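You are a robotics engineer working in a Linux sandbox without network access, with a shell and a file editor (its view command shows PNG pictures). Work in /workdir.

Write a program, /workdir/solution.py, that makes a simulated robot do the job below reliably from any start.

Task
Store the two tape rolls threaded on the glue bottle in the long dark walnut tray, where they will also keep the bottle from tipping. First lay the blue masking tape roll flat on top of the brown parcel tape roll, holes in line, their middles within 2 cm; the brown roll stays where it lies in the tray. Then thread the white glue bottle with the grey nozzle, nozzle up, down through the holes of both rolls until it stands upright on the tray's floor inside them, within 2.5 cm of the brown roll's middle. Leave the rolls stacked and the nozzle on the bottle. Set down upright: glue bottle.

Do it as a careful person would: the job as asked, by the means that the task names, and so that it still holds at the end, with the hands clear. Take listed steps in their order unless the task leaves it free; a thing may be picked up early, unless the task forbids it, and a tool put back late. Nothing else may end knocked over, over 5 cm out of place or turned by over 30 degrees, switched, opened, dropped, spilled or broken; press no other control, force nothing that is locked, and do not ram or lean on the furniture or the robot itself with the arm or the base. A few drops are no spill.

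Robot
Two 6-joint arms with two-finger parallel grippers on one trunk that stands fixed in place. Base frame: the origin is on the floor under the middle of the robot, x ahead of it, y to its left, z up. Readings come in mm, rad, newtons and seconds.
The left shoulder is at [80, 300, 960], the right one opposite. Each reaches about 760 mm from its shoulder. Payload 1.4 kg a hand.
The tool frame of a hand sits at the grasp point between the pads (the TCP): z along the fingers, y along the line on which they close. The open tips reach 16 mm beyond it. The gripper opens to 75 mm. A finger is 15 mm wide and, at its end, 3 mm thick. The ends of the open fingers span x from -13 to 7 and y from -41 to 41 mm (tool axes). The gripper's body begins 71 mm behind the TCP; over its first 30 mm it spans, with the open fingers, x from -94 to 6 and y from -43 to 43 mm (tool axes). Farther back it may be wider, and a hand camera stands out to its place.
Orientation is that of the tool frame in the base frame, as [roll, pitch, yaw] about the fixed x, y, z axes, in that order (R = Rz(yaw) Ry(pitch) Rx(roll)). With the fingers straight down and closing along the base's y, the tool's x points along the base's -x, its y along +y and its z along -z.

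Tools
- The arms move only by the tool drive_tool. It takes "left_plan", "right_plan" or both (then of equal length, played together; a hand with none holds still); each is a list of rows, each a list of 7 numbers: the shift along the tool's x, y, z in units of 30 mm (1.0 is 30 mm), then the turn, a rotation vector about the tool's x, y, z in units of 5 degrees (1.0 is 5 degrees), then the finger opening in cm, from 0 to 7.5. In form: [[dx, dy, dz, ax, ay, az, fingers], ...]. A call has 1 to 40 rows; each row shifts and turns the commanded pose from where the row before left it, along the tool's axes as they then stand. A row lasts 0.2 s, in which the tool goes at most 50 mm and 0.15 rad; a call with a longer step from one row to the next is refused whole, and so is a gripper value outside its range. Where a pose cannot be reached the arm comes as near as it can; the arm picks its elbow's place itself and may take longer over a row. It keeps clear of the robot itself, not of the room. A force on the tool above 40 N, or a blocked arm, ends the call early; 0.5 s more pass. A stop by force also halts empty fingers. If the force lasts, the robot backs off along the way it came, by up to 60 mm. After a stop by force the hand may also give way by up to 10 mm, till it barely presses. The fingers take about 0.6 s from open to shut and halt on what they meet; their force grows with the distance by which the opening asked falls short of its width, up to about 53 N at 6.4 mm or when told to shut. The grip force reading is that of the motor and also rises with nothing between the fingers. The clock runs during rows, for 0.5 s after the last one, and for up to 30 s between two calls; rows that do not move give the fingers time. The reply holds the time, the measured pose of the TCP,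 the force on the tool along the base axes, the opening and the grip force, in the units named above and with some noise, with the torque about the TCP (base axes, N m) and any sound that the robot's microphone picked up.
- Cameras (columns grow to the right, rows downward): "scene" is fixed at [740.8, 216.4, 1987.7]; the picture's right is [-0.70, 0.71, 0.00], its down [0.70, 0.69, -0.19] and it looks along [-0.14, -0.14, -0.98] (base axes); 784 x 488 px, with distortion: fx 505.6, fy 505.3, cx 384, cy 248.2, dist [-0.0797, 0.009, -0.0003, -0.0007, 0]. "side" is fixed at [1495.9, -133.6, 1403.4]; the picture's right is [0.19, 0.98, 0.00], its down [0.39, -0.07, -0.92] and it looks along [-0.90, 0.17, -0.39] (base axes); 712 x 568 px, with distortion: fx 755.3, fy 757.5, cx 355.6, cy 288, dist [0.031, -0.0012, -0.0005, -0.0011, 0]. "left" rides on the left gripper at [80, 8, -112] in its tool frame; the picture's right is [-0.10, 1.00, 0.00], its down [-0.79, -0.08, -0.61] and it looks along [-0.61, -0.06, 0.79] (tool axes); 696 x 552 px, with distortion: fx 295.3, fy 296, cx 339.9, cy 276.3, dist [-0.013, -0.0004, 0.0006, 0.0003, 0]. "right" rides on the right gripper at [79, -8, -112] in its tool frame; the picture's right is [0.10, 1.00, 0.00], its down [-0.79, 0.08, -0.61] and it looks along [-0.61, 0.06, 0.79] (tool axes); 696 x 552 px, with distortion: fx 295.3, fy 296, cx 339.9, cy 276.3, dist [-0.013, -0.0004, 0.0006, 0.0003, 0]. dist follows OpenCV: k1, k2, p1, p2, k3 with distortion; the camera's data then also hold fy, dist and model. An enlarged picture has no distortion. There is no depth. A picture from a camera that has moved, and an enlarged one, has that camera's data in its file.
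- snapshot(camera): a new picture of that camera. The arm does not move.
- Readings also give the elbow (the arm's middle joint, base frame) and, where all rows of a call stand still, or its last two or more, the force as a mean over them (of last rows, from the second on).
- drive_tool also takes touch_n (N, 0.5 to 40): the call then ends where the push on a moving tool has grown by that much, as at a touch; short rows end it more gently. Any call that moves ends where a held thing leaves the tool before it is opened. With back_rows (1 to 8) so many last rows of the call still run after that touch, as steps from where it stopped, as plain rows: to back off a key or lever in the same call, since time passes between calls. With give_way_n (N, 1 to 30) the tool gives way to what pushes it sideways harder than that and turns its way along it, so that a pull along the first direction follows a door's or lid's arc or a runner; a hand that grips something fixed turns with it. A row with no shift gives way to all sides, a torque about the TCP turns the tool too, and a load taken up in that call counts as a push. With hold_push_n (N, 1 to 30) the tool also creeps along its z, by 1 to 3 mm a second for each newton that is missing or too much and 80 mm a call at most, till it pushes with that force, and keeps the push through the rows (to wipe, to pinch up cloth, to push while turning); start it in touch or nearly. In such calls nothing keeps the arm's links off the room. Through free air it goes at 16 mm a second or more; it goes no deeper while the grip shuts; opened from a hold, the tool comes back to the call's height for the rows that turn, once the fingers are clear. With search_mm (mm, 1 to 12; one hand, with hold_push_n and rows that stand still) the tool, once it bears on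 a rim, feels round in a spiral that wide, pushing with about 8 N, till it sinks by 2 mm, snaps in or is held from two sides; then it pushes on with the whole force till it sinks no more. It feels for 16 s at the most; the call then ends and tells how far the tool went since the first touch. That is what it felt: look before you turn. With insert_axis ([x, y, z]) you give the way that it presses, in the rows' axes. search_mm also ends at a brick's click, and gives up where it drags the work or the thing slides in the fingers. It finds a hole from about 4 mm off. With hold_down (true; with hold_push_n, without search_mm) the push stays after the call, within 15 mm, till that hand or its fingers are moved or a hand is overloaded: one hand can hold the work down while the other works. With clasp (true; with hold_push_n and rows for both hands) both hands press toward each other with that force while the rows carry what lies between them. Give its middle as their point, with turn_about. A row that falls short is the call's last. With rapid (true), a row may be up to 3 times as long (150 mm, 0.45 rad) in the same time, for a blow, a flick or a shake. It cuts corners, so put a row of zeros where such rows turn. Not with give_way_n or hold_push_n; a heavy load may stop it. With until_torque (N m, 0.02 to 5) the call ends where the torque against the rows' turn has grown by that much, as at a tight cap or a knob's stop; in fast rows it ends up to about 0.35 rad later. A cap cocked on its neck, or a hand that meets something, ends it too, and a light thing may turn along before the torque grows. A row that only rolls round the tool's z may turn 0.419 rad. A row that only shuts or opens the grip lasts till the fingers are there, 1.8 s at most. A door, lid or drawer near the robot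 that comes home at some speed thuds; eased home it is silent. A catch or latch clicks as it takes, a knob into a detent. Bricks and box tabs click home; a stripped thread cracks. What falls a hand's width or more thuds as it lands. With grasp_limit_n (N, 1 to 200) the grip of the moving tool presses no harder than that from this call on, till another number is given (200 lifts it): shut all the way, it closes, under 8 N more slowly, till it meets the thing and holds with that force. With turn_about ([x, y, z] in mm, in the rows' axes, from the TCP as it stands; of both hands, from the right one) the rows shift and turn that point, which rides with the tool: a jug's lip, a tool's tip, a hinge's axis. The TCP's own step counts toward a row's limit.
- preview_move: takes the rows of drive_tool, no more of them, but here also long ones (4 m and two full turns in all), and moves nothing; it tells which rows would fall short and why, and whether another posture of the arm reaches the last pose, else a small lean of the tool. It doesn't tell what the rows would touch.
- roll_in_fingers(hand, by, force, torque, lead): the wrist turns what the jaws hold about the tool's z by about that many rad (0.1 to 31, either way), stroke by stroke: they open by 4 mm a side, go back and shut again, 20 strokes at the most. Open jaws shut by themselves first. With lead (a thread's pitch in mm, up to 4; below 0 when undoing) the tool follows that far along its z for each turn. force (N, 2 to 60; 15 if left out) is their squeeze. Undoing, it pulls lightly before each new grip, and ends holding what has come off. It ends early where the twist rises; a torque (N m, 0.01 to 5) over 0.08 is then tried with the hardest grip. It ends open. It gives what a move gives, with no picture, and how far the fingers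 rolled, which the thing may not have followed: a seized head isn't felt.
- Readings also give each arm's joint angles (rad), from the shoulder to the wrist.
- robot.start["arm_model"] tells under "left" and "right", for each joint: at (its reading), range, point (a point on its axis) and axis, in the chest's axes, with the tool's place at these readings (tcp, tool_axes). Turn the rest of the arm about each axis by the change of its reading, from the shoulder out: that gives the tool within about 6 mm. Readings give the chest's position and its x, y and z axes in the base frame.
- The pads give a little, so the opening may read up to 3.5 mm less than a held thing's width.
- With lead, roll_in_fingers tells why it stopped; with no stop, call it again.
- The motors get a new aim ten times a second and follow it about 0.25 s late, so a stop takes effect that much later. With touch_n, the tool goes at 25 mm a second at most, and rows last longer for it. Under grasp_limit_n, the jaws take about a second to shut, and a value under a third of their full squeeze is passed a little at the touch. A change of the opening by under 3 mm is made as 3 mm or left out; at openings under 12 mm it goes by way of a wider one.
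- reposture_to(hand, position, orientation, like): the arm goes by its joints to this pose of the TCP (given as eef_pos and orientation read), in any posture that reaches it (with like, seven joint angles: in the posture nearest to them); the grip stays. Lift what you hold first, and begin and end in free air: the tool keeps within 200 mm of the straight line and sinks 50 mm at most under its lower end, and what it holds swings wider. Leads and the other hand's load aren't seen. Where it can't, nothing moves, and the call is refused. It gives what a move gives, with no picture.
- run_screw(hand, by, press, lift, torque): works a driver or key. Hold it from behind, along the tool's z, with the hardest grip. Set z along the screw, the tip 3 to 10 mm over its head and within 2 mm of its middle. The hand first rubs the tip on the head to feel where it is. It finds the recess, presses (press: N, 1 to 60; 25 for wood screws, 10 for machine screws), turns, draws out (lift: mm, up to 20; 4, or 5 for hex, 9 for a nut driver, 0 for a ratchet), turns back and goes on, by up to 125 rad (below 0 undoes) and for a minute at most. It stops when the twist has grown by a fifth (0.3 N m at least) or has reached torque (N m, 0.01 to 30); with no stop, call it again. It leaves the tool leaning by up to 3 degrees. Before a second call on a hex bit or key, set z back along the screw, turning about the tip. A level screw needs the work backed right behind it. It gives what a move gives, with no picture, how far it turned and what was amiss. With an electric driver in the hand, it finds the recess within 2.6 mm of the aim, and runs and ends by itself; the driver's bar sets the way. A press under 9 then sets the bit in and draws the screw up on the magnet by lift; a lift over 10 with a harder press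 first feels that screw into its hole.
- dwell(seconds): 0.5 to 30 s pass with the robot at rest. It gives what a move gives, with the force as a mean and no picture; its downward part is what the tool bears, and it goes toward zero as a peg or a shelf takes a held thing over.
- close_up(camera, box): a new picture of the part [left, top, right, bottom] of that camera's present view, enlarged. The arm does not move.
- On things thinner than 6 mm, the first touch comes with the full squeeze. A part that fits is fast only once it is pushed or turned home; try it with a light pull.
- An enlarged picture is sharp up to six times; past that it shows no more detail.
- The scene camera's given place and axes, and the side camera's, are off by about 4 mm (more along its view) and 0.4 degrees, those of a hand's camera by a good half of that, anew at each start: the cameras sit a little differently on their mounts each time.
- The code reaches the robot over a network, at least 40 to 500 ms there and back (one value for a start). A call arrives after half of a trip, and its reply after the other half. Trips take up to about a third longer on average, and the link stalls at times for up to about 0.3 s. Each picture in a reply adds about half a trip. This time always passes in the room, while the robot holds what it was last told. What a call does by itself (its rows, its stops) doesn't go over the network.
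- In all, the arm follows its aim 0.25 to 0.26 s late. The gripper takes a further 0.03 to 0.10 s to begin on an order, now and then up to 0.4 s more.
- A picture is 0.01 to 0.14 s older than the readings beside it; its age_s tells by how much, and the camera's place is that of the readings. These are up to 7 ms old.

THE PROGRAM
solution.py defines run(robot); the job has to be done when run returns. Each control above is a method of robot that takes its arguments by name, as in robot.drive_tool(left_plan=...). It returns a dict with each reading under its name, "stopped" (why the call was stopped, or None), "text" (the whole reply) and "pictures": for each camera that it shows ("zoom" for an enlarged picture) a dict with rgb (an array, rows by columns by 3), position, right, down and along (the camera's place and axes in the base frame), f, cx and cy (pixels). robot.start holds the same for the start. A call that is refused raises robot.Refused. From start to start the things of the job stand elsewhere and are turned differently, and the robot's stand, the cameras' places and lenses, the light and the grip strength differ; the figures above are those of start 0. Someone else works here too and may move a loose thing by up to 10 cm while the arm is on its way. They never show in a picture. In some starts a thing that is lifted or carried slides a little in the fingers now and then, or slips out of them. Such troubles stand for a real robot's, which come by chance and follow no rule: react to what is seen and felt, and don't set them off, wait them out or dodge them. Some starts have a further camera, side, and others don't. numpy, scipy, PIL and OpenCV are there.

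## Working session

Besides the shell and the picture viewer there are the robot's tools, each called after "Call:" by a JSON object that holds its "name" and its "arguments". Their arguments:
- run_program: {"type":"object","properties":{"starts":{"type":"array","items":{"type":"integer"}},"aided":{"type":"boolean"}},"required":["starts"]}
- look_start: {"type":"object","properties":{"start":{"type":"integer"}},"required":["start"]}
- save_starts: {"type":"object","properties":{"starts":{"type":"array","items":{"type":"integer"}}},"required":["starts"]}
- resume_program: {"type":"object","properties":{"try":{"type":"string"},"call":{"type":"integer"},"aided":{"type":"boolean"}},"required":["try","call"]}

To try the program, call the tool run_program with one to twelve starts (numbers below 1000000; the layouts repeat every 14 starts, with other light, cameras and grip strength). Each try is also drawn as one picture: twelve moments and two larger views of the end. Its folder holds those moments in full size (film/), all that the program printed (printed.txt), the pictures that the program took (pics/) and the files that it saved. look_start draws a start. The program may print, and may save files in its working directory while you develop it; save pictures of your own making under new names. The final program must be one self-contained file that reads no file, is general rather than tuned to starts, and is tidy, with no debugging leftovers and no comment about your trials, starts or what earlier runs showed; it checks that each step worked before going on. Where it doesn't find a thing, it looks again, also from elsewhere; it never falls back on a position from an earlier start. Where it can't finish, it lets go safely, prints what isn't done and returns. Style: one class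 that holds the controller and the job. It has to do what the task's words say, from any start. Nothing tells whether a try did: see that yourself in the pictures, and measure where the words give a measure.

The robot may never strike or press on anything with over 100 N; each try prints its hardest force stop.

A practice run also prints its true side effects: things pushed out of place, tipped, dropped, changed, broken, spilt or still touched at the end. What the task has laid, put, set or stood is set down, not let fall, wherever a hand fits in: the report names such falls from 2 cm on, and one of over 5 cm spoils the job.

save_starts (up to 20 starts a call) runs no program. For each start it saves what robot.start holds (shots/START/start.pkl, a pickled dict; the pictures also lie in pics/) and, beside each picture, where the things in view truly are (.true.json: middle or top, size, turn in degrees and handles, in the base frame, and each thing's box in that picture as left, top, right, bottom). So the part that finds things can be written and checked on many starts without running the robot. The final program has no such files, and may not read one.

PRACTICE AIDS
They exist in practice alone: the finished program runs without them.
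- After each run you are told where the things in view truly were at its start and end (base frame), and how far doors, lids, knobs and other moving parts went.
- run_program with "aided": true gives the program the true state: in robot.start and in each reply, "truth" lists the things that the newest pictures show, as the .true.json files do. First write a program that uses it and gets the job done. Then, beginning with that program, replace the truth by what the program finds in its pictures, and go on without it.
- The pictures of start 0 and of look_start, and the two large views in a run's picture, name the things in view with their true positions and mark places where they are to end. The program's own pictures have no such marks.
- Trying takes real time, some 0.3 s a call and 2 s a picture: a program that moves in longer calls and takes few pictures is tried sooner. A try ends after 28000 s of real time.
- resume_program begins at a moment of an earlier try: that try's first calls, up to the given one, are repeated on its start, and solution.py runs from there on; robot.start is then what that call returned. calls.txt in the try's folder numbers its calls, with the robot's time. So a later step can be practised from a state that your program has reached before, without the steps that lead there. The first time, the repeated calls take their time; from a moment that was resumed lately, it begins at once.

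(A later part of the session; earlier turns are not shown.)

Call:
{"name": "run_program", "arguments": {"starts": [0,1,2,3,5,6,8], "aided": true}}

```text
start 0: the program ran to its end; ended at 228 s after 180 calls; force stops 0; side effects: none; picture: runs/016_start0/film.png
truly, at the start (base frame, mm): masking tape middle [540.0, 316.0, 872.0], turned 53.0 degrees; parcel tape roll middle [658.0, 82.0, 890.0], turned 0.0 degrees; glue bottle middle [623.0, -67.0, 934.0], turned 106.0 degrees; walnut tray middle [758.0, 82.0, 909.0], turned 0.0 degrees; thin lath middle [564.0, -372.0, 866.0], turned 5.0 degrees; fibreboard offcut middle [561.0, -250.0, 884.0], turned 66.0 degrees; short plank middle [602.0, -188.0, 871.0], turned 0.0 degrees; spruce slat middle [602.0, -420.0, 865.0], turned 13.0 degrees; stained rail middle [652.0, -328.0, 871.0], turned 0.0 degrees; inner runner rail middle [645.0, -370.0, 892.0], slid to 0.0 (shut 0.0, open 140.0); drawer runner middle [646.0, -370.0, 891.0], turned -21.0 degrees; tapered strip middle [608.0, -480.0, 869.0], turned 6.0 degrees; glue nozzle cap middle [623.0, -67.0, 1016.0], turned 106.0 degrees; clipped box side middle [763.0, -528.0, 902.0], turned -3.0 degrees
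truly, at the end (base frame, mm): masking tape middle [656.0, 82.0, 926.0], turned 53.0 degrees; parcel tape roll middle [658.0, 82.0, 890.0], turned 0.0 degrees; glue bottle middle [657.0, 83.0, 940.0], turned 59.0 degrees; walnut tray middle [758.0, 82.0, 908.0], turned 0.0 degrees; thin lath middle [564.0, -372.0, 866.0], turned 5.0 degrees; fibreboard offcut middle [561.0, -250.0, 884.0], turned 66.0 degrees; short plank middle [602.0, -188.0, 871.0], turned 0.0 degrees; spruce slat middle [602.0, -420.0, 865.0], turned 13.0 degrees; stained rail middle [652.0, -328.0, 871.0], turned 0.0 degrees; inner runner rail middle [645.0, -370.0, 892.0], slid to 0.0 (shut 0.0, open 140.0); drawer runner middle [646.0, -370.0, 891.0], turned -21.0 degrees; tapered strip middle [608.0, -480.0, 869.0], turned 6.0 degrees; glue nozzle cap middle [657.0, 83.0, 1022.0], turned 59.0 degrees; clipped box side middle [763.0, -528.0, 902.0], turned -3.0 degrees
truly, parts that move: inner runner rail slides from 0 (shut) to 140 (open) mm: 0 at the start, 0 to 0 on the way, 0 at the end
Fault ('drop', 'glue bottle', 'carry', 1, 0.35)
Backing out: the blue roll has slipped.
Backing out: the blue roll is no longer where it was.
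Backing out: stopped in row 4 (left hand): the held thing left the tool; the commanded pos
Injected at [ 650.  -79. 1003.]
Backing out: the glue bottle has slipped.
Done: standing the glue bottle inside both rolls. cpu 64

start 1: the program ran to its end; ended at 189 s after 167 calls; force stops 0; side effects: glue bottle tipped; glue bottle was dropped, not set down; picture: runs/016_start1/film.png
truly, at the start (base frame, mm): masking tape middle [556.0, 258.0, 872.0], turned 83.0 degrees; parcel tape roll middle [658.0, 32.0, 890.0], turned 0.0 degrees; glue bottle middle [642.0, -124.0, 934.0], turned 17.0 degrees; walnut tray middle [758.0, 32.0, 909.0], turned 0.0 degrees; fibreboard offcut middle [561.0, -300.0, 884.0], turned 66.0 degrees; thin lath middle [564.0, -422.0, 866.0], turned 5.0 degrees; short plank middle [602.0, -238.0, 871.0], turned 0.0 degrees; spruce slat middle [602.0, -470.0, 865.0], turned 13.0 degrees; stained rail middle [652.0, -378.0, 871.0], turned 0.0 degrees; inner runner rail middle [645.0, -420.0, 892.0], slid to 0.0 (shut 0.0, open 140.0); drawer runner middle [646.0, -420.0, 891.0], turned -21.0 degrees; glue nozzle cap middle [642.0, -124.0, 1016.0], turned 17.0 degrees; tapered strip middle [608.0, -530.0, 869.0], turned 6.0 degrees; squat block middle [735.0, -450.0, 873.0], turned 90.0 degrees; pine block middle [810.0, -473.0, 883.0], turned 0.0 degrees
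truly, at the end (base frame, mm): masking tape middle [662.0, 36.0, 926.0], turned -2.0 degrees; parcel tape roll middle [658.0, 32.0, 890.0], turned 0.0 degrees; glue bottle middle [750.0, -100.0, 887.0], turned -81.0 degrees; walnut tray middle [758.0, 32.0, 909.0], turned 0.0 degrees; fibreboard offcut middle [561.0, -300.0, 884.0], turned 66.0 degrees; thin lath middle [564.0, -422.0, 866.0], turned 5.0 degrees; short plank middle [602.0, -238.0, 871.0], turned 0.0 degrees; spruce slat middle [602.0, -470.0, 865.0], turned 13.0 degrees; stained rail middle [652.0, -378.0, 871.0], turned 0.0 degrees; inner runner rail middle [645.0, -420.0, 892.0], slid to 0.0 (shut 0.0, open 140.0); drawer runner middle [646.0, -420.0, 891.0], turned -21.0 degrees; tapered strip middle [608.0, -530.0, 869.0], turned 6.0 degrees
truly, parts that move: inner runner rail slides from 0 (shut) to 140 (open) mm: 0 at the start, 0 to 0 on the way, 0 at the end
Fault ('drop', 'glue bottle', 'carry', 1, 0.2)
Backing out: the brown roll is not seen where it was.
Injected at [ 658. -127.  951.]
Backing out: the glue bottle has slipped.
Giving up: the glue bottle was not found.
Not done: standing the glue bottle inside both rolls. cpu 61

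start 2: the program ran to its end; ended at 198 s after 130 calls; force stops 0; side effects: glue bottle tipped; glue bottle was dropped, not set down; picture: runs/016_start2/film.png
truly, at the start (base frame, mm): masking tape middle [605.0, 236.0, 872.0], turned 158.0 degrees; parcel tape roll middle [658.0, 32.0, 890.0], turned 0.0 degrees; glue bottle middle [619.0, -113.0, 934.0], turned -167.0 degrees; walnut tray middle [758.0, 32.0, 909.0], turned 0.0 degrees; fibreboard offcut middle [561.0, -300.0, 884.0], turned 66.0 degrees; thin lath middle [564.0, -422.0, 866.0], turned 5.0 degrees; short plank middle [602.0, -238.0, 871.0], turned 0.0 degrees; spruce slat middle [602.0, -470.0, 865.0], turned 13.0 degrees; stained rail middle [652.0, -378.0, 871.0], turned 0.0 degrees; inner runner rail middle [645.0, -420.0, 892.0], slid to 0.0 (shut 0.0, open 140.0); drawer runner middle [646.0, -420.0, 891.0], turned -21.0 degrees; glue nozzle cap middle [619.0, -113.0, 1016.0], turned -167.0 degrees; tapered strip middle [608.0, -530.0, 869.0], turned 6.0 degrees; squat block middle [735.0, -450.0, 873.0], turned 90.0 degrees; pine block middle [810.0, -473.0, 883.0], turned 0.0 degrees
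truly, at the end (base frame, mm): masking tape middle [656.0, 34.0, 926.0], turned 111.0 degrees; parcel tape roll middle [658.0, 32.0, 890.0], turned 0.0 degrees; glue bottle middle [732.0, -109.0, 887.0], turned -87.0 degrees; walnut tray middle [758.0, 32.0, 909.0], turned 0.0 degrees; fibreboard offcut middle [561.0, -300.0, 884.0], turned 66.0 degrees; thin lath middle [564.0, -422.0, 866.0], turned 5.0 degrees; short plank middle [602.0, -238.0, 871.0], turned 0.0 degrees; spruce slat middle [602.0, -470.0, 865.0], turned 13.0 degrees; stained rail middle [652.0, -378.0, 871.0], turned 0.0 degrees; inner runner rail middle [645.0, -420.0, 892.0], slid to 0.0 (shut 0.0, open 140.0); drawer runner middle [646.0, -420.0, 891.0], turned -21.0 degrees; tapered strip middle [608.0, -530.0, 869.0], turned 6.0 degrees
truly, parts that move: inner runner rail slides from 0 (shut) to 140 (open) mm: 0 at the start, 0 to 0 on the way, 0 at the end
Fault ('drop', 'glue bottle', 'carry', 1, 0.45)
Injected at [ 625. -103.  995.]
Backing out: the glue bottle has slipped.
Giving up: the glue bottle was not found.
Not done: standing the glue bottle inside both rolls. cpu 53

start 3: the program ran to its end; ended at 187 s after 133 calls; force stops 0; side effects: none; picture: runs/016_start3/film.png
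truly, at the start (base frame, mm): masking tape middle [536.0, 264.0, 872.0], turned -53.0 degrees; parcel tape roll middle [658.0, 32.0, 890.0], turned 0.0 degrees; glue bottle middle [678.0, -131.0, 934.0], turned -98.0 degrees; walnut tray middle [758.0, 32.0, 909.0], turned 0.0 degrees; fibreboard offcut middle [561.0, -300.0, 884.0], turned 66.0 degrees; thin lath middle [564.0, -422.0, 866.0], turned 5.0 degrees; short plank middle [602.0, -238.0, 871.0], turned 0.0 degrees; spruce slat middle [602.0, -470.0, 865.0], turned 13.0 degrees; stained rail middle [652.0, -378.0, 871.0], turned 0.0 degrees; inner runner rail middle [645.0, -420.0, 892.0], slid to 0.0 (shut 0.0, open 140.0); drawer runner middle [646.0, -420.0, 891.0], turned -21.0 degrees; tapered strip middle [608.0, -530.0, 869.0], turned 6.0 degrees; glue nozzle cap middle [678.0, -131.0, 1016.0], turned -98.0 degrees; squat block middle [735.0, -450.0, 873.0], turned 90.0 degrees; pine block middle [810.0, -473.0, 883.0], turned 0.0 degrees
truly, at the end (base frame, mm): masking tape middle [659.0, 29.0, 926.0], turned -119.0 degrees; parcel tape roll middle [658.0, 32.0, 890.0], turned 0.0 degrees; glue bottle middle [659.0, 31.0, 940.0], turned -67.0 degrees; walnut tray middle [758.0, 32.0, 908.0], turned 0.0 degrees; fibreboard offcut middle [561.0, -300.0, 884.0], turned 66.0 degrees; thin lath middle [564.0, -422.0, 866.0], turned 5.0 degrees; short plank middle [602.0, -238.0, 871.0], turned 0.0 degrees; spruce slat middle [602.0, -470.0, 865.0], turned 13.0 degrees; stained rail middle [652.0, -378.0, 871.0], turned 0.0 degrees; inner runner rail middle [645.0, -420.0, 892.0], slid to 0.0 (shut 0.0, open 140.0); drawer runner middle [646.0, -420.0, 891.0], turned -21.0 degrees; tapered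 strip middle [608.0, -530.0, 869.0], turned 6.0 degrees; glue nozzle cap middle [659.0, 31.0, 1022.0], turned -67.0 degrees
truly, parts that move: inner runner rail slides from 0 (shut) to 140 (open) mm: 0 at the start, 0 to 0 on the way, 0 at the end
Fault ('drop', 'glue bottle', 'carry', 1, 0.65)
Injected at [659. -81. 999.]
Backing out: the glue bottle has slipped.
Done: standing the glue bottle inside both rolls. cpu 42

start 5: the program ran to its end; ended at 154 s after 135 calls; force stops 0; side effects: glue bottle tipped; glue bottle was dropped, not set down; picture: runs/016_start5/film.png
truly, at the start (base frame, mm): masking tape middle [504.0, 238.0, 872.0], turned -160.0 degrees; parcel tape roll middle [658.0, 32.0, 890.0], turned 0.0 degrees; glue bottle middle [664.0, -134.0, 934.0], turned -13.0 degrees; walnut tray middle [758.0, 32.0, 909.0], turned 0.0 degrees; fibreboard offcut middle [561.0, -300.0, 884.0], turned 66.0 degrees; thin lath middle [564.0, -422.0, 866.0], turned 5.0 degrees; short plank middle [602.0, -238.0, 871.0], turned 0.0 degrees; stained rail middle [652.0, -378.0, 871.0], turned 0.0 degrees; spruce slat middle [602.0, -470.0, 865.0], turned 13.0 degrees; inner runner rail middle [645.0, -420.0, 892.0], slid to 0.0 (shut 0.0, open 140.0); drawer runner middle [646.0, -420.0, 891.0], turned -21.0 degrees; tapered strip middle [608.0, -530.0, 869.0], turned 6.0 degrees; glue nozzle cap middle [664.0, -134.0, 1016.0], turned -13.0 degrees; squat block middle [735.0, -450.0, 873.0], turned 90.0 degrees; pine block middle [810.0, -473.0, 883.0], turned 0.0 degrees
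truly, at the end (base frame, mm): masking tape middle [663.0, 38.0, 926.0], turned 132.0 degrees; parcel tape roll middle [659.0, 32.0, 890.0], turned 0.0 degrees; glue bottle middle [565.0, 58.0, 919.0], turned 73.0 degrees; walnut tray middle [758.0, 32.0, 908.0], turned 0.0 degrees; fibreboard offcut middle [561.0, -300.0, 884.0], turned 66.0 degrees; glue nozzle cap middle [545.0, 130.0, 951.0], turned 73.0 degrees; thin lath middle [564.0, -422.0, 866.0], turned 5.0 degrees; short plank middle [602.0, -238.0, 871.0], turned 0.0 degrees; spruce slat middle [602.0, -470.0, 865.0], turned 13.0 degrees; stained rail middle [652.0, -378.0, 871.0], turned 0.0 degrees; inner runner rail middle [645.0, -420.0, 892.0], slid to 0.0 (shut 0.0, open 140.0); drawer runner middle [646.0, -420.0, 891.0], turned -21.0 degrees; tapered strip middle [608.0, -530.0, 869.0], turned 6.0 degrees
truly, parts that move: inner runner rail slides from 0 (shut) to 140 (open) mm: 0 at the start, 0 to 0 on the way, 0 at the end
Fault ('drop', 'glue bottle', 'carry', 1, 0.95)
Injected at [626. -21. 993.]
Backing out: the glue bottle has slipped.
While backing out: the glue bottle has slipped.
Giving up: the glue bottle was not found.
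Not done: standing the glue bottle inside both rolls. cpu 54

start 6: the program ran to its end; ended at 317 s after 195 calls; force stops 0; side effects: none; picture: runs/016_start6/film.png
truly, at the start (base frame, mm): masking tape middle [574.0, 257.0, 872.0], turned 2.0 degrees; parcel tape roll middle [658.0, 32.0, 890.0], turned 0.0 degrees; glue bottle middle [699.0, -131.0, 934.0], turned 133.0 degrees; walnut tray middle [758.0, 32.0, 909.0], turned 0.0 degrees; fibreboard offcut middle [561.0, -300.0, 884.0], turned 66.0 degrees; thin lath middle [564.0, -422.0, 866.0], turned 5.0 degrees; short plank middle [602.0, -238.0, 871.0], turned 0.0 degrees; spruce slat middle [602.0, -470.0, 865.0], turned 13.0 degrees; stained rail middle [652.0, -378.0, 871.0], turned 0.0 degrees; inner runner rail middle [645.0, -420.0, 892.0], slid to 0.0 (shut 0.0, open 140.0); drawer runner middle [646.0, -420.0, 891.0], turned -21.0 degrees; tapered strip middle [608.0, -530.0, 869.0], turned 6.0 degrees; squat block middle [735.0, -450.0, 873.0], turned 90.0 degrees; glue nozzle cap middle [699.0, -131.0, 1016.0], turned 133.0 degrees; pine block middle [810.0, -473.0, 883.0], turned 0.0 degrees
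truly, at the end (base frame, mm): masking tape middle [574.0, 257.0, 872.0], turned 2.0 degrees; parcel tape roll middle [658.0, 32.0, 890.0], turned 0.0 degrees; glue bottle middle [699.0, -131.0, 934.0], turned 133.0 degrees; walnut tray middle [758.0, 32.0, 909.0], turned 0.0 degrees; fibreboard offcut middle [561.0, -300.0, 884.0], turned 66.0 degrees; thin lath middle [564.0, -422.0, 866.0], turned 5.0 degrees; short plank middle [602.0, -238.0, 871.0], turned 0.0 degrees; spruce slat middle [602.0, -470.0, 865.0], turned 13.0 degrees; stained rail middle [652.0, -378.0, 871.0], turned 0.0 degrees; inner runner rail middle [645.0, -420.0, 892.0], slid to 0.0 (shut 0.0, open 140.0); drawer runner middle [646.0, -420.0, 891.0], turned -21.0 degrees; tapered strip middle [608.0, -530.0, 869.0], turned 6.0 degrees; squat block middle [735.0, -450.0, 873.0], turned 90.0 degrees; glue nozzle cap middle [699.0, -131.0, 1016.0], turned 133.0 degrees; pine block middle [810.0, -473.0, 883.0], turned 0.0 degrees
truly, parts that move: inner runner rail slides from 0 (shut) to 140 (open) mm: 0 at the start, 0 to 0 on the way, 0 at the end
Fault ('blind', 'glue bottle', ('scene',))
Backing out: the left hand's camera does not see the glue bottle where it should be.
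Backing out: the left hand's camera does not see the glue bottle where it should be.
Backing out: the left hand's camera does not see the glue bottle where it should be.
Backing out: the left hand's camera does not see the glue bottle where it should be.
Backing out: the left hand's camera does not see the glue bottle where it should be.
Backing out: the left hand's camera does not see the glue bottle where it should be.
Backing out: the left hand's camera does not see the glue bottle where it should be.
Backing out: the left hand's camera does not see the glue bottle where it should be.
Backing out: the left hand's camera does not see the glue bottle where it should be.
Backing out: the left hand's camera does not see the glue bottle where it should be.
Backing out: the left hand's camera does not see the glue bottle where it should be.
Backing out: the left hand's camera does not see the glue bottle where it should be.
Backing out: the left hand's camera does not see the glue bottle where it should be.
Backing out: the left hand's camera does not see the glue bottle where it should be.
Not done: laying the blue roll on the brown one.
Not done: standing the glue bottle inside both rolls. cpu 115

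start 8: the program ran to its end; ended at 1150 s after 569 calls; force stops 0; side effects: none; picture: runs/016_start8/film.png
truly, at the start (base frame, mm): masking tape middle [600.0, 306.0, 872.0], turned -5.0 degrees; parcel tape roll middle [658.0, 32.0, 890.0], turned 0.0 degrees; glue bottle middle [600.0, -134.0, 934.0], turned 5.0 degrees; walnut tray middle [758.0, 32.0, 909.0], turned 0.0 degrees; fibreboard offcut middle [561.0, -300.0, 884.0], turned 66.0 degrees; thin lath middle [564.0, -422.0, 866.0], turned 5.0 degrees; short plank middle [602.0, -238.0, 871.0], turned 0.0 degrees; spruce slat middle [602.0, -470.0, 865.0], turned 13.0 degrees; stained rail middle [652.0, -378.0, 871.0], turned 0.0 degrees; inner runner rail middle [645.0, -420.0, 892.0], slid to 0.0 (shut 0.0, open 140.0); drawer runner middle [646.0, -420.0, 891.0], turned -21.0 degrees; glue nozzle cap middle [600.0, -134.0, 1016.0], turned 5.0 degrees; tapered strip middle [608.0, -530.0, 869.0], turned 6.0 degrees; squat block middle [735.0, -450.0, 873.0], turned 90.0 degrees; pine block middle [810.0, -473.0, 883.0], turned 0.0 degrees
truly, at the end (base frame, mm): masking tape middle [600.0, 306.0, 872.0], turned -5.0 degrees; parcel tape roll middle [637.0, 41.0, 890.0], turned 9.0 degrees; glue bottle middle [600.0, -134.0, 934.0], turned 5.0 degrees; walnut tray middle [758.0, 32.0, 909.0], turned 0.0 degrees; fibreboard offcut middle [561.0, -300.0, 884.0], turned 66.0 degrees; thin lath middle [564.0, -422.0, 866.0], turned 5.0 degrees; short plank middle [602.0, -238.0, 871.0], turned 0.0 degrees; glue nozzle cap middle [600.0, -134.0, 1016.0], turned 5.0 degrees; spruce slat middle [602.0, -470.0, 865.0], turned 13.0 degrees; stained rail middle [652.0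, -378.0, 871.0], turned 0.0 degrees; inner runner rail middle [645.0, -420.0, 892.0], slid to 0.0 (shut 0.0, open 140.0); drawer runner middle [646.0, -420.0, 891.0], turned -21.0 degrees; tapered strip middle [608.0, -530.0, 869.0], turned 6.0 degrees
truly, parts that move: inner runner rail slides from 0 (shut) to 140 (open) mm: 0 at the start, 0 to 0 on the way, 0 at the end
Fault ('blind', 'blue roll', ('scene', 'side'))
Backing out: the left hand's camera does not see the blue roll where it should be.
Backing out: the left hand's camera does not see the blue roll where it should be.
Backing out: no hand can get at the blue roll.
Backing out: the left hand's camera does not see the blue roll where it should be.
Backing out: the left hand's camera does not see the blue roll where it should be.
Backing out: the blue roll is not seen in the hand.
While backing out: there is no place to set the blue roll aside.
While backing out: there is no place to set the blue roll aside.
Backing out: no hand can get at the blue roll.
Backing out: no hand can get at the blue roll.
Backing out: no hand can get at the blue roll.
Backing out: no hand can get at the blue roll.
Backing out: no hand can get at the blue roll.
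Backing out: no hand can get at the blue roll.
Backing out: no hand can get at the blue roll.
Not done: laying the blue roll on the brown one.
Not done: standing the glue bottle inside both rolls. cpu 643
```

```bash
cd /workdir && ls && cp final_v2.py solution.py && cat head.py
```

```text
aided_v1.py
b1.py
body.py
body_v1.py
c1.py
c2.py
cam.py
core.py
devtail.py
e1.py
e1.txt
e2.py
e3.py
e4.py
e5.py
e6.py
e7.py
e8.py
exp1.py
exp2.py
exp3.py
final_v2.py
g1.py
g2.py
good_v2.py
gs.py
head.py
head_v1.py
inject.py
j1.py
k1.py
k2.py
k3.py
kin.py
l1.py
lg.sh
lib.py
mk.py
mkf.py
mont.py
ov.py
p1.py
p2.py
pics
r1.py
runs
shots
sol.py
solution.py
start0
t1.py
t2.py
tools_overview.py
v1.py
v2.py
view
vis.py
"""Stacks the blue tape roll on the brown one in the tray and threads the glue bottle through both.

Things are found by laying their outlines on the edges in a picture. The overhead camera tells where they
are; the same outlines in a hand's camera tell how far that hand truly lies from its readings.
Lengths are in mm, poses are 4 x 4 matrices in the base frame, and a thing's origin is the middle of its foot.
"""
import itertools

import cv2
import numpy as np
from scipy.spatial import ConvexHull
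from scipy.spatial.transform import Rotation

UP = np.array([0.0, 0.0, 1.0])
BENCH = 860.0
FLOOR = BENCH + 6.0

# A round thing's profile runs from the foot up: (radius, height, whether a line shows there).
# Its faces are rings (radius, height, tone) whose tone counts by the weights (blue, bright, red).
# A fit to a picture holds from the score "sure" on, and in the hand from "held" on.
# The hand approaches by stages (back, up, leans). It sets down by stages (up, greatest lean), in place or aside.
BLUE = dict(name="blue roll", hole=38.0, radius=56.0, height=25.0, weight=1.0, centre=12.5,
            profile=[(56, 0, 1), (56, 25, 1), (41, 25, 1), (38, 25, 1)],
            faces=[(48, 25, (0.5, 0, 0)), (18, 25, (-0.4, 0, 0))], sure=0.5, held=0.62,
            opening=44.0, width=18.5, release=38.0, slides=[(3, tip) for tip in (-30, -15, 0, 15, 30)], wobble=12,
            approach=[(22, 90, (0, 8, 16)), (0, 36, (0, 4, 8)), (0, 0, (0,))],
            descent=[(32, 20), (10, 15), (-5, 14)], aside=[(35, 35), (10, 35), (-5, 35)])
BROWN = dict(name="brown roll", hole=37.0, radius=55.0, height=48.0,
             profile=[(54.3, 0, 1), (54.3, 48, 1), (37.5, 48, 1)], faces=[(46, 48, (-0.5, 0, 0))], sure=0.45)
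BOTTLE = dict(name="glue bottle", hole=-1.0, radius=27.0, height=176.0, weight=2.8, centre=65.0,
              profile=[(23.5, 0.3, 1), (27, 3.5, 0), (27, 25.7, 1), (27, 95.3, 1), (27, 111, 0), (22, 125.5, 0),
                       (12.5, 133.5, 0), (12.5, 135, 0), (14.5, 135, 1), (14.5, 151, 1), (6.8, 151.8, 1),
                       (6.5, 156, 0), (2.1, 176, 1)],
              faces=[(21, 126, (-0.5, 0.15, 0))], sure=0.35, held=0.33,
              opening=68.0, width=51.5, release=73.0, slides=[(sink, 0) for sink in range(0, 80, 12)], wobble=6,
              approach=[(160, 60, (0, -10, -20)), (70, 35, (0, -8)), (0, 20, (0, 3)), (0, 0, (0,))],
              descent=[(109, 12), (84, 8), (45, 5), (14, 4), (-5, 3)], aside=[(40, 12), (14, 8), (-5, 8)])
# The tray's walls as spans in x, y and z.
TRAY = dict(name="tray", tone=(0, 0, 2.5), sure=0.45,
            walls=[((-245, 245), (84.5, 100), (0, 70)), ((-245, -229.5), (-84.5, 84.5), (0, 70)),
                   ((229.5, 245), (-84.5, 84.5), (0, 70)), ((-245, 245), (-100, -84.5), (0, 97))])

ROUNDS = 14         # picks, at the most
AWKWARD = 2.0       # the cost from which a pose is too near to something, or too far for the arm
ELBOW_ROOM = 440.0  # how far to the side a hand goes, where the room is not known
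BLURS = dict(sharp=0.8, soft=2.0, hazy=4.0)
HANDS = ("left", "right")
JOINTS = [0, 1, 3, 4, 5, 6]
FRICTION = np.array([4, 13, 9, 7, 5, 5]) * 1e-3             # rad by which a joint stops short of its aim
STIFFNESS = np.array([80, 80, 80, 12, 12, 12]) * 1e3        # N mm / rad
JOINT_DOUBT = np.radians([0.6, 0.6, 0.6, 2.5, 2.5, 2.5])    # how far the joints may lie from their readings
SHIFT_DOUBT = np.array([11.0, 11.0, 7.0])                   # and the arm from where the overhead camera has it
FULL_DOUBT = np.diag(np.r_[JOINT_DOUBT, SHIFT_DOUBT, np.zeros(6)] ** 2)


# ---------------------------------------------------------------- geometry

def unit(v):
    return v / np.linalg.norm(v, axis=-1, keepdims=True)


def grid(*axes):
    return np.array(list(itertools.product(*axes)), float)


def ring(radius, height, count=24):
    a = np.arange(count) * 2 * np.pi / count
    return np.c_[radius * np.cos(a), radius * np.sin(a), np.full(count, height)]


def turn(rotvec):
    return Rotation.from_rotvec(rotvec).as_matrix()


def pose(position, rotation=np.eye(3)):
    result = np.zeros(np.broadcast_shapes(np.shape(position)[:-1], rotation.shape[:-2]) + (4, 4))
    result[..., :3, :3], result[..., :3, 3], result[..., 3, 3] = rotation, position, 1.0
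    return result


def standing(foot, axis=UP):
    """The pose of a round thing from its foot and its axis."""
    pivot = np.cross(UP, axis)
    return pose(foot, turn(pivot * np.arccos(np.clip(axis[2], -1, 1)) / (np.linalg.norm(pivot) + 1e-12)))


def pointing(heading, tilt):
    """The rotation of a tool that points along a heading, tilted up from straight down (degrees)."""
    return Rotation.from_euler("ZY", [heading, 180 - tilt], degrees=True).as_matrix()


def placed(frame, points):
    shift = frame[:, None, :3, 3] if frame.ndim > 2 else frame[:3, 3]
    return points @ np.swapaxes(frame[..., :3, :3], -1, -2) + shift


def middle_of(shape, frame):
    return placed(frame, shape["height"] / 2 * UP)


def shifted(frame, shift):
    return pose(shift) @ frame


def nudged(frame, twist):
    """A pose shifted, and turned about its own origin, in base axes."""
    return pose(frame[:3, 3] + twist[..., :3], turn(twist[..., 3:]) @ frame[:3, :3])


def difference(a, b):
    """The twist that nudges pose b to pose a."""
    spin = Rotation.from_matrix(a[..., :3, :3] @ np.swapaxes(b[..., :3, :3], -1, -2)).as_rotvec()
    return np.concatenate([a[..., :3, 3] - b[..., :3, 3], spin], -1)


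def apart(a, b):
    """The level distance between two poses."""
    return np.linalg.norm(a[:2, 3] - b[:2, 3])


def lean_of(frame):
    return np.degrees(np.arccos(np.clip(frame[2, 2], -1, 1)))


def spread_of(shift, rise=0.05, lean=0.02, yaw=0.02):
    """The covariance of a twist from its deviations in mm and degrees."""
    return np.diag(np.r_[shift, shift, rise, np.radians([lean, lean, yaw])] ** 2)


def holding(grasp, frame, headings, lean=0.0, offset=0.0):
    """Tool poses that hold a thing at a pose, by the fingers' headings about its axis (degrees).

    The grasp is the thing's pose in the tool; a lean tips the thing back toward the wrist.
    """
    axis = grasp[:3, 2]
    ahead = unit(UP - axis[2] * axis)
    level = np.array([ahead, np.cross(axis, ahead), axis])
    angles = np.stack(np.broadcast_arrays(headings, -np.asarray(lean)), -1)
    spins = pose(np.zeros(3), Rotation.from_euler("ZY", angles, degrees=True).as_matrix())
    return standing(frame[:3, 3], frame[:3, 2]) @ spins @ pose(offset - level @ grasp[:3, 3], level)


def grasps_of(shape):
    """The ways to hold a thing, and a cost for each: how little the pads cover, and how low the camera hangs."""
    if shape is BLUE:
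        options = grid((10, 25, 35, 40, 44, 46, 48, 50, 52, 60), (-47, 47), (17, 20))
        tools = [pose([0, wall, height], pointing(0, tilt)) for tilt, wall, height in options]
        return np.linalg.inv(tools), 0.04 * (options[:, 2] - 17)
    options = grid((55, 62, 68, 72, 76, 80), (0, 10, 22), (94, 100, 106))
    tools = [pose(height * UP + depth * pointing(0, tilt)[:, 2], pointing(0, tilt)) for tilt, depth, height in options]
    tilts, _, heights = options.T
    return np.linalg.inv(tools), 0.012 * (heights - 94) + 0.3 * np.exp((tilts - 80) / 4 + (106 - heights) / 10)


def hand_parts(opening, lens):
    """Corners of the convex parts of a hand in its tool frame, fingers first and camera last."""
    plate = np.array([(7, 0, 16), (-8, 0, 16), (-62, 0, -38), (-92, 0, -48), (-92, 0, -71), (10, 0, -71),
                      (7, 3.5, 16), (-8, 3.5, 16), (10, 22, -60), (10, 22, -71), (-92, 12, -52), (-92, 12, -71)])
    camera = placed(lens, grid((-12, 12), (-12, 12), (-26, -2)))
    return [(plate + [0, opening / 2, 0]) * [1, -1, 1],
            plate + [0, opening / 2, 0],
            grid((-94, 6), (-46, 46), (-90, -68)),
            np.vstack([ring(30, z, 8) for z in (-197, -90)]) - [44, 0, 0],
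            np.vstack([ring(30, x, 8)[:, ::-1] for x in (-140, -70)]) - [0, 0, 167],
            grid((-15, 80), camera[:, 1].mean() + np.array([-6, 6]), (-128, -116)),
            camera]


def skin(parts):
    """Points along the edges of convex parts."""
    points = []
    for corners in parts:
        edges = {tuple(sorted(pair)) for face in ConvexHull(corners).simplices
                 for pair in itertools.combinations(face, 2)}
        points += [np.linspace(corners[a], corners[b], 6) for a, b in sorted(edges)]
    points = np.vstack(points)
    return points[np.unique(np.round(points / 7), axis=0, return_index=True)[1]]


def distance_to(shape, frame, points):
    """The distance of points from a thing, below zero inside it."""
    local = placed(np.linalg.inv(frame), points)
    if shape is TRAY:
        beyond = [np.abs(local - np.mean(spans, 1)) - np.ptp(spans, axis=1) / 2 for spans in shape["walls"]]
    else:
        radius, height = np.hypot(local[..., 0], local[..., 1]), local[..., 2]
        beyond = [np.stack([np.maximum(radius - shape["radius"], shape["hole"] - radius),
                            np.maximum(-height, height - shape["height"])], -1)]
    return np.min([np.linalg.norm(np.maximum(b, 0), axis=-1) + np.minimum(b.max(-1), 0) for b in beyond], 0)


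# ---------------------------------------------------------------- arms

def arm_model(start, hand):
    given = start["arm_model"][hand]
    chest = pose(start["chest position"], np.array(start["chest axes"]).T)
    at, limits, points, axes = (np.array(given[key], float)[JOINTS] for key in ("at", "range", "point", "axis"))
    links = np.diff(points[1:4], axis=0)
    limits[2, 0] = at[2] - np.arccos(unit(links[0]) @ unit(links[1])) + 0.08    # the elbow stays on its bent side
    tool = pose(given["tcp"], Rotation.from_matrix(np.array(given["tool_axes"]).T).as_matrix())
    return dict(at=at, limits=limits, points=placed(chest, points), axes=unit(axes) @ chest[:3, :3].T,
                tool=chest @ tool, reach=np.linalg.norm(links, axis=1).sum())


def chain(model, q):
    """The tool's pose, its Jacobian and the joints' places at joint angles."""
    rotation, shift = np.broadcast_to(np.eye(3), q.shape[:-1] + (3, 3)), 0.0
    points, axes = [], []
    for point, axis, angle in zip(model["points"], model["axes"], (q - model["at"]).T):
        points.append(rotation @ point + shift)
        axes.append(rotation @ axis)
        rotation = rotation @ turn(np.multiply.outer(angle, axis))
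        shift = points[-1] - rotation @ point
    tool = pose(shift, rotation) @ model["tool"]
    points, axes = np.stack(points, -2), np.stack(axes, -2)
    columns = np.concatenate([np.cross(axes, tool[..., None, :3, 3] - points), axes], -1)
    return tool, np.swapaxes(columns, -1, -2), points


def solve(model, tools, q):
    """Joint angles for tool poses, from a first guess, and by how much they miss."""
    scale = np.array([1, 1, 1, 200, 200, 200])
    q = np.broadcast_to(q, tools.shape[:-2] + (6,))
    for _ in range(30):
        reached, jacobian, _ = chain(model, q)
        miss = difference(tools, reached) * scale
        if np.abs(miss).max() < 0.02:
            break
        rows = np.swapaxes(jacobian, -1, -2) * scale
        step = np.linalg.solve(rows @ np.swapaxes(rows, -1, -2) + 30 * np.eye(6), rows @ miss[..., None])[..., 0]
        q = np.clip(q + step / np.maximum(1, np.abs(step).max(-1, keepdims=True) / 0.4), *model["limits"].T)
    return q, np.linalg.norm(miss, axis=-1)


# ---------------------------------------------------------------- outlines

def in_sight(points, eye, parts):
    """Whether the sight lines to the points pass all the convex parts."""
    free = np.ones(len(points), bool)
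    end = 1 - 1.5 / np.linalg.norm(points - eye, axis=1)
    for corners in parts:
        faces = ConvexHull(corners).equations
        rate = (points - eye) @ faces[:, :3].T + 1e-9
        crossing = -(faces[:, :3] @ eye + faces[:, 3]) / rate
        enter, leave = np.where(rate < 0, crossing, 0).max(1), np.where(rate > 0, crossing, 1).min(1)
        free &= np.maximum(enter, 0) >= np.minimum(leave, end)
    return free


def hidden_by(shape, points, eye):
    """Whether a thing hides the points from the eye, all in its own frame."""
    if shape is TRAY:
        return ~in_sight(points, eye, [grid(*spans) for spans in shape["walls"]])
    r, z, _ = np.array(shape["profile"], float).T
    way = points[:, None] + unit(eye - points)[:, None] * np.geomspace(2, 220, 48)[:, None]
    radius = np.hypot(way[..., 0], way[..., 1])
    wall = np.interp(way[..., 2], z + 1e-3 * np.arange(len(z)), r, left=0, right=0)
    return ((radius < wall - 0.4) & (radius > shape["hole"] + 0.6)).any(1)


def round_lines(shape, eye, spacing):
    r, z, marked = np.array(shape["profile"], float).T
    far, bearing = np.hypot(eye[0], eye[1]), np.arctan2(eye[1], eye[0])
    dr, dz = np.diff(r), np.diff(z)
    for i in range(len(r)):
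        out = ring(1, 0, max(8, int(2 * np.pi * r[i] / spacing)))
        if not marked[i]:
            facing = [dz[k] * (out @ eye - r[i]) > dr[k] * (eye[2] - z[i]) for k in (i - 1, i)]
            out = out[facing[0] != facing[1]]
        yield r[i] * out + z[i] * UP, np.cross(UP, out)
    for i in np.flatnonzero(dz > 1.5):
        grazing = (r[i] + dr[i] / dz[i] * (eye[2] - z[i])) / max(far, 1e-6)
        if abs(grazing) < 1:
            count = int(np.ceil(np.hypot(dr[i], dz[i] * far / np.linalg.norm(eye)) / spacing))
            share = (np.arange(count)[:, None] + 0.5) / count
            for a in bearing + np.arccos(grazing) * np.array([-1, 1]):
                out = np.array([np.cos(a), np.sin(a), 0])
                along = dr[i] * out + dz[i] * UP
                yield r[i] * out + z[i] * UP + share * along, np.tile(unit(along), (count, 1))


def tray_lines(walls, spacing):
    for spans in walls:
        axes, long = list(spans), int(np.ptp(spans[1]) > np.ptp(spans[0]))
        axes[long] = np.arange(spans[long][0] + 10, spans[long][1] - 10, 3 * spacing)
        points = grid(*axes)
        inner = np.abs(points[:, 1 - long]) == np.abs(spans[1 - long]).min()
        points[inner, 2] = np.maximum(points[inner, 2], FLOOR - BENCH)
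        yield points, np.tile(np.eye(3)[long], (len(points), 1))


def outline(pic, shape, frame, spacing):
    """Points and tangents, in a thing's frame, of the lines that it turns to a camera."""
    eye = placed(np.linalg.inv(frame), pic["pose"][:3, 3])
    lines = tray_lines(shape["walls"], spacing) if shape is TRAY else round_lines(shape, eye, spacing)
    points, tangents = map(np.vstack, zip(*lines))
    free = ~hidden_by(shape, points, eye)
    return points[free], tangents[free]


def faces_of(shape):
    """Sets of points of a thing, each with the tone that tells it."""
    if shape is TRAY:
        cores = [[(low + 3, high - 3) for low, high in spans] for spans in shape["walls"]]
        return [(np.vstack([points for points, _ in tray_lines(cores, 15.0)]), shape["tone"])]
    return [(ring(radius, height), tone) for radius, height, tone in shape["faces"]]


# ---------------------------------------------------------------- pictures

def camera_pose(pic):
    return pose(pic["position"], np.array([pic["right"], pic["down"], pic["along"]]).T)


def project(pic, points):
    """Pixels of base-frame points."""
    seen = placed(np.linalg.inv(pic["pose"]), points)
    x, y = np.moveaxis(seen[..., :2] / np.maximum(seen[..., 2:], 1.0), -1, 0)
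    k1, k2, p1, p2, _ = pic.get("dist", np.zeros(5))
    r2 = np.minimum(x * x + y * y, 3.0)
    gain = 1 + k1 * r2 + k2 * r2 * r2
    u = x * gain + 2 * p1 * x * y + p2 * (r2 + 2 * x * x)
    v = y * gain + 2 * p2 * x * y + p1 * (r2 + 2 * y * y)
    return np.stack([pic["cx"] + pic["f"] * u, pic["cy"] + pic.get("fy", pic["f"]) * v], -1)


def sample(image, pixels):
    """Values of a float image at a 2-d array of pixels; zero outside it."""
    pixels = pixels.astype(np.float32)
    return cv2.remap(image, pixels[..., 0], pixels[..., 1], cv2.INTER_LINEAR)


def prepared(pic, correction=np.eye(4), parts=(), things=()):
    """A picture with its camera's pose, what may block its view, its tones and its edges (as double angles)."""
    rgb = pic["rgb"].astype(np.float32)
    image = cv2.GaussianBlur(np.log(rgb + 20), (0, 0), 0.8)
    gx, gy = cv2.Scharr(image, -1, 1, 0) / 32, cv2.Scharr(image, -1, 0, 1) / 32
    edges = np.dstack([(gx * gx - gy * gy).sum(2), 2 * (gx * gy).sum(2)])
    directions = edges / ((gx * gx + gy * gy).sum(2) + 0.03 ** 2)[..., None]
    blue, warm, bright = rgb[..., 2], rgb[..., :2].mean(2), image.mean(2)
    red = image[..., 0] - image[..., 1]
    tones = np.dstack([np.clip(((blue - warm) / (blue + warm + 15) - 0.1) / 0.2, 0, 1), bright - np.median(bright),
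                       np.clip((red - np.median(red)) / 0.25, 0, 1)])
    return dict(pic, pose=correction @ camera_pose(pic), parts=parts, things=things, edges=edges, tones=tones,
                **{field: cv2.GaussianBlur(directions, (0, 0), blur) for field, blur in BLURS.items()})


def visible(pic, shape, points):
    """Whether points of a thing lie in a picture with nothing known in front of them."""
    eye, pixels = pic["pose"][:3, 3], project(pic, points)
    free = ((pixels > 3) & (pixels < np.array(pic["rgb"].shape[1::-1]) - 4)).all(1)
    free &= in_sight(points, eye, pic["parts"])
    for other, frame in pic["things"]:
        if other is not shape:
            inverse = np.linalg.inv(frame)
            free &= ~hidden_by(other, placed(inverse, points), placed(inverse, eye))
    return free


def visible_outline(pic, shape, frame, spacing):
    """The part of an outline that shows in a picture, or None if that is too little to go by."""
    points, tangents = outline(pic, shape, frame, spacing)
    free = visible(pic, shape, placed(frame, points))
    return (points[free], tangents[free]) if free.mean() > (0.08 if shape is TRAY else 0.25) else None


def edge_normals(pic, frame, points, tangents):
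    """Pixels of lines, their normals there, and these as double angles."""
    pixels = project(pic, placed(frame, points))
    v, u = unit(project(pic, placed(frame, points + 0.3 * tangents)) - pixels + 1e-9).T
    return pixels, np.c_[u, -v], np.c_[u * u - v * v, -2 * u * v]


def agreement(pic, field, frames, points, wanted):
    """For each pose, the mean product of a field of the picture at a thing's points with what is wanted there."""
    return np.concatenate([(sample(pic[field], project(pic, placed(part, points))) * wanted).sum(-1).mean(-1)
                           for part in np.array_split(frames, len(frames) // 2000 + 1)])


def refine(pic, shape, guess, spread, twist):
    """Draws a thing's outline onto the picture's edges. Returns score, twist from the guess and its information."""
    prior = np.linalg.inv(spread)
    for reach in (6, 4, 4, 3, 2, 2):
        frame = nudged(guess, twist)
        lines = visible_outline(pic, shape, frame, 3.0)
        if lines is None:
            return 0.0, twist, np.zeros((6, 6))
        pixels, normal, wanted = edge_normals(pic, frame, *lines)
        offsets = np.arange(-reach, reach + 0.01, 0.25)
        across = sample(pic["edges"], pixels[:, None] + offsets[:, None] * normal[:, None])
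        strength = np.sqrt(np.maximum((across * wanted[:, None]).sum(-1), 0))
        peaks = (strength >= np.roll(strength, 1, 1)) & (strength > np.roll(strength, -1, 1))
        peaks[:, [0, -1]] = False
        merit = peaks * strength / (strength + 0.06) * np.exp(-(offsets / reach) ** 2)
        weight, gap = merit.max(1), offsets[merit.argmax(1)]
        slope = 1e4 * ((project(pic, placed(nudged(frame, 1e-4 * np.eye(6)), lines[0])) - pixels) * normal).sum(2).T
        change = np.zeros(6)
        for _ in range(5):
            trust = 0.25 * weight / (1 + ((gap - slope @ change) / (0.3 * reach)) ** 2) ** 2
            information = slope.T @ (slope * trust[:, None])
            change = np.linalg.solve(information + prior, slope.T @ (trust * gap) - prior @ twist)
        twist = twist + change
    return agreement(pic, "sharp", nudged(guess, twist[None]), lines[0], wanted)[0], twist, information


def locate(pic, shape, guess, spread):
    """Finds a thing near a guessed pose. Returns score, twist from the guess and its information."""
    random, root, prior = np.random.default_rng(0), np.linalg.cholesky(spread).T, np.linalg.inv(spread)
    twists = np.zeros((1, 6))
    for field, scale in (("hazy", 1.3), ("soft", 0.4), ("soft", 0.15)):
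        frame = nudged(guess, twists[0])
        lines = visible_outline(pic, shape, frame, 6.0)
        if lines is None:
            return 0.0, twists[0], np.zeros((6, 6))
        draws = random.normal(size=(2500, 6)) * random.random((2500, 1)) ** 0.3
        twists = random.choice(twists, 2500) + scale * draws @ root
        scores = agreement(pic, field, nudged(guess, twists), lines[0], edge_normals(pic, frame, *lines)[2])
        twists = twists[np.argsort(0.001 * (twists @ prior * twists).sum(1) - scores)[:40]]
    fits = [refine(pic, shape, guess, spread, twist) for twist in (np.zeros(6), twists[0], twists[5])]
    return max(fits, key=lambda fit: fit[0] - 0.002 * fit[1] @ prior @ fit[1])


def best_fit(pic, shape, guesses):
    """Score and pose of the best of some guesses, each a pose, a spread and a handicap."""
    best = (0.0, None)
    for guess, spread, handicap in guesses:
        score, twist, _ = locate(pic, shape, guess, spread)
        if score - handicap > best[0] and has_tone(pic, shape, nudged(guess, twist)):
            best = (score - handicap, nudged(guess, twist))
        if best[0] > 0.8:
            break
    return best


def has_tone(pic, shape, frame):
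    """Whether a thing's face, as far as it shows from above, is blue if and only if it should be."""
    face = placed(frame, faces_of(shape)[0][0])
    face = face[visible(pic, shape, face) & (unit(pic["pose"][:3, 3] - face) @ frame[:3, 2] > 0.55)]
    return len(face) < 6 or abs(sample(pic["tones"], project(pic, face)[None])[0, :, 0].mean() - (shape is BLUE)) < 0.65


def restings(shape, frame, eye, level, shift):
    """Guesses at how a thing rests along the sight line through a pose: flat on a level, or propped up."""
    def at(rise, axis):
        sight, half = middle_of(shape, frame) - eye, shape["height"] / 2
        return standing(eye + sight * (level + half + rise - eye[2]) / sight[2] - half * axis, axis)

    yield at(0, UP), spread_of(shift), 0.0
    if shape is not BROWN:
        yield at(15, UP), spread_of(shift + 3, 15, 6), 0.12
    if shape is BLUE:
        for axis in unit(ring(0.55, 1, 6)):
            yield at(35, axis), spread_of(shift + 5, 15, 12), 0.12


def slides(shape, tool, frame):
    """Guesses at how a held thing may have slid: turned about the pads, and sunk along its axis."""
    def pivoted(guess, along, sideways, tip):
        axes = np.array([np.cross(tool[:3, 1], guess[:3, 2]), tool[:3, 1], guess[:3, 2]])
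        effect = np.kron(np.eye(2), axes.T)
        effect[:3, 3:] = np.cross(axes, guess[:3, 3] - tool[:3, 3]).T
        return effect @ np.diag(np.r_[along, sideways, along, np.radians([tip / 2, tip, tip])] ** 2) @ effect.T

    yield frame, pivoted(frame, 3, 2, 3), 0.0
    for sink, tip in shape["slides"]:
        tipped = tool @ pose(np.zeros(3), turn([0, np.radians(tip), 0])) @ np.linalg.inv(tool) @ frame
        guess = shifted(tipped, -sink * tipped[:3, 2])
        yield guess, pivoted(guess, 5, 2.5, shape["wobble"]), 0.03


def sweep(pic, shape, frames, shifts):
    """Slides a thing about from each of some poses. Returns the best pose from each, the likeliest first."""
    found = []
    for frame in frames:
        lines = outline(pic, shape, frame, 6.0)
        trials = frame @ pose(shifts) if shape is TRAY else shifted(frame, shifts)
        scores = agreement(pic, "sharp", trials, lines[0], edge_normals(pic, frame, *lines)[2])
        scores += sum(agreement(pic, "tones", trials, *face) for face in faces_of(shape))
        found.append((scores.max(), trials[scores.argmax()]))
    return sorted(found, key=lambda entry: -entry[0])
```

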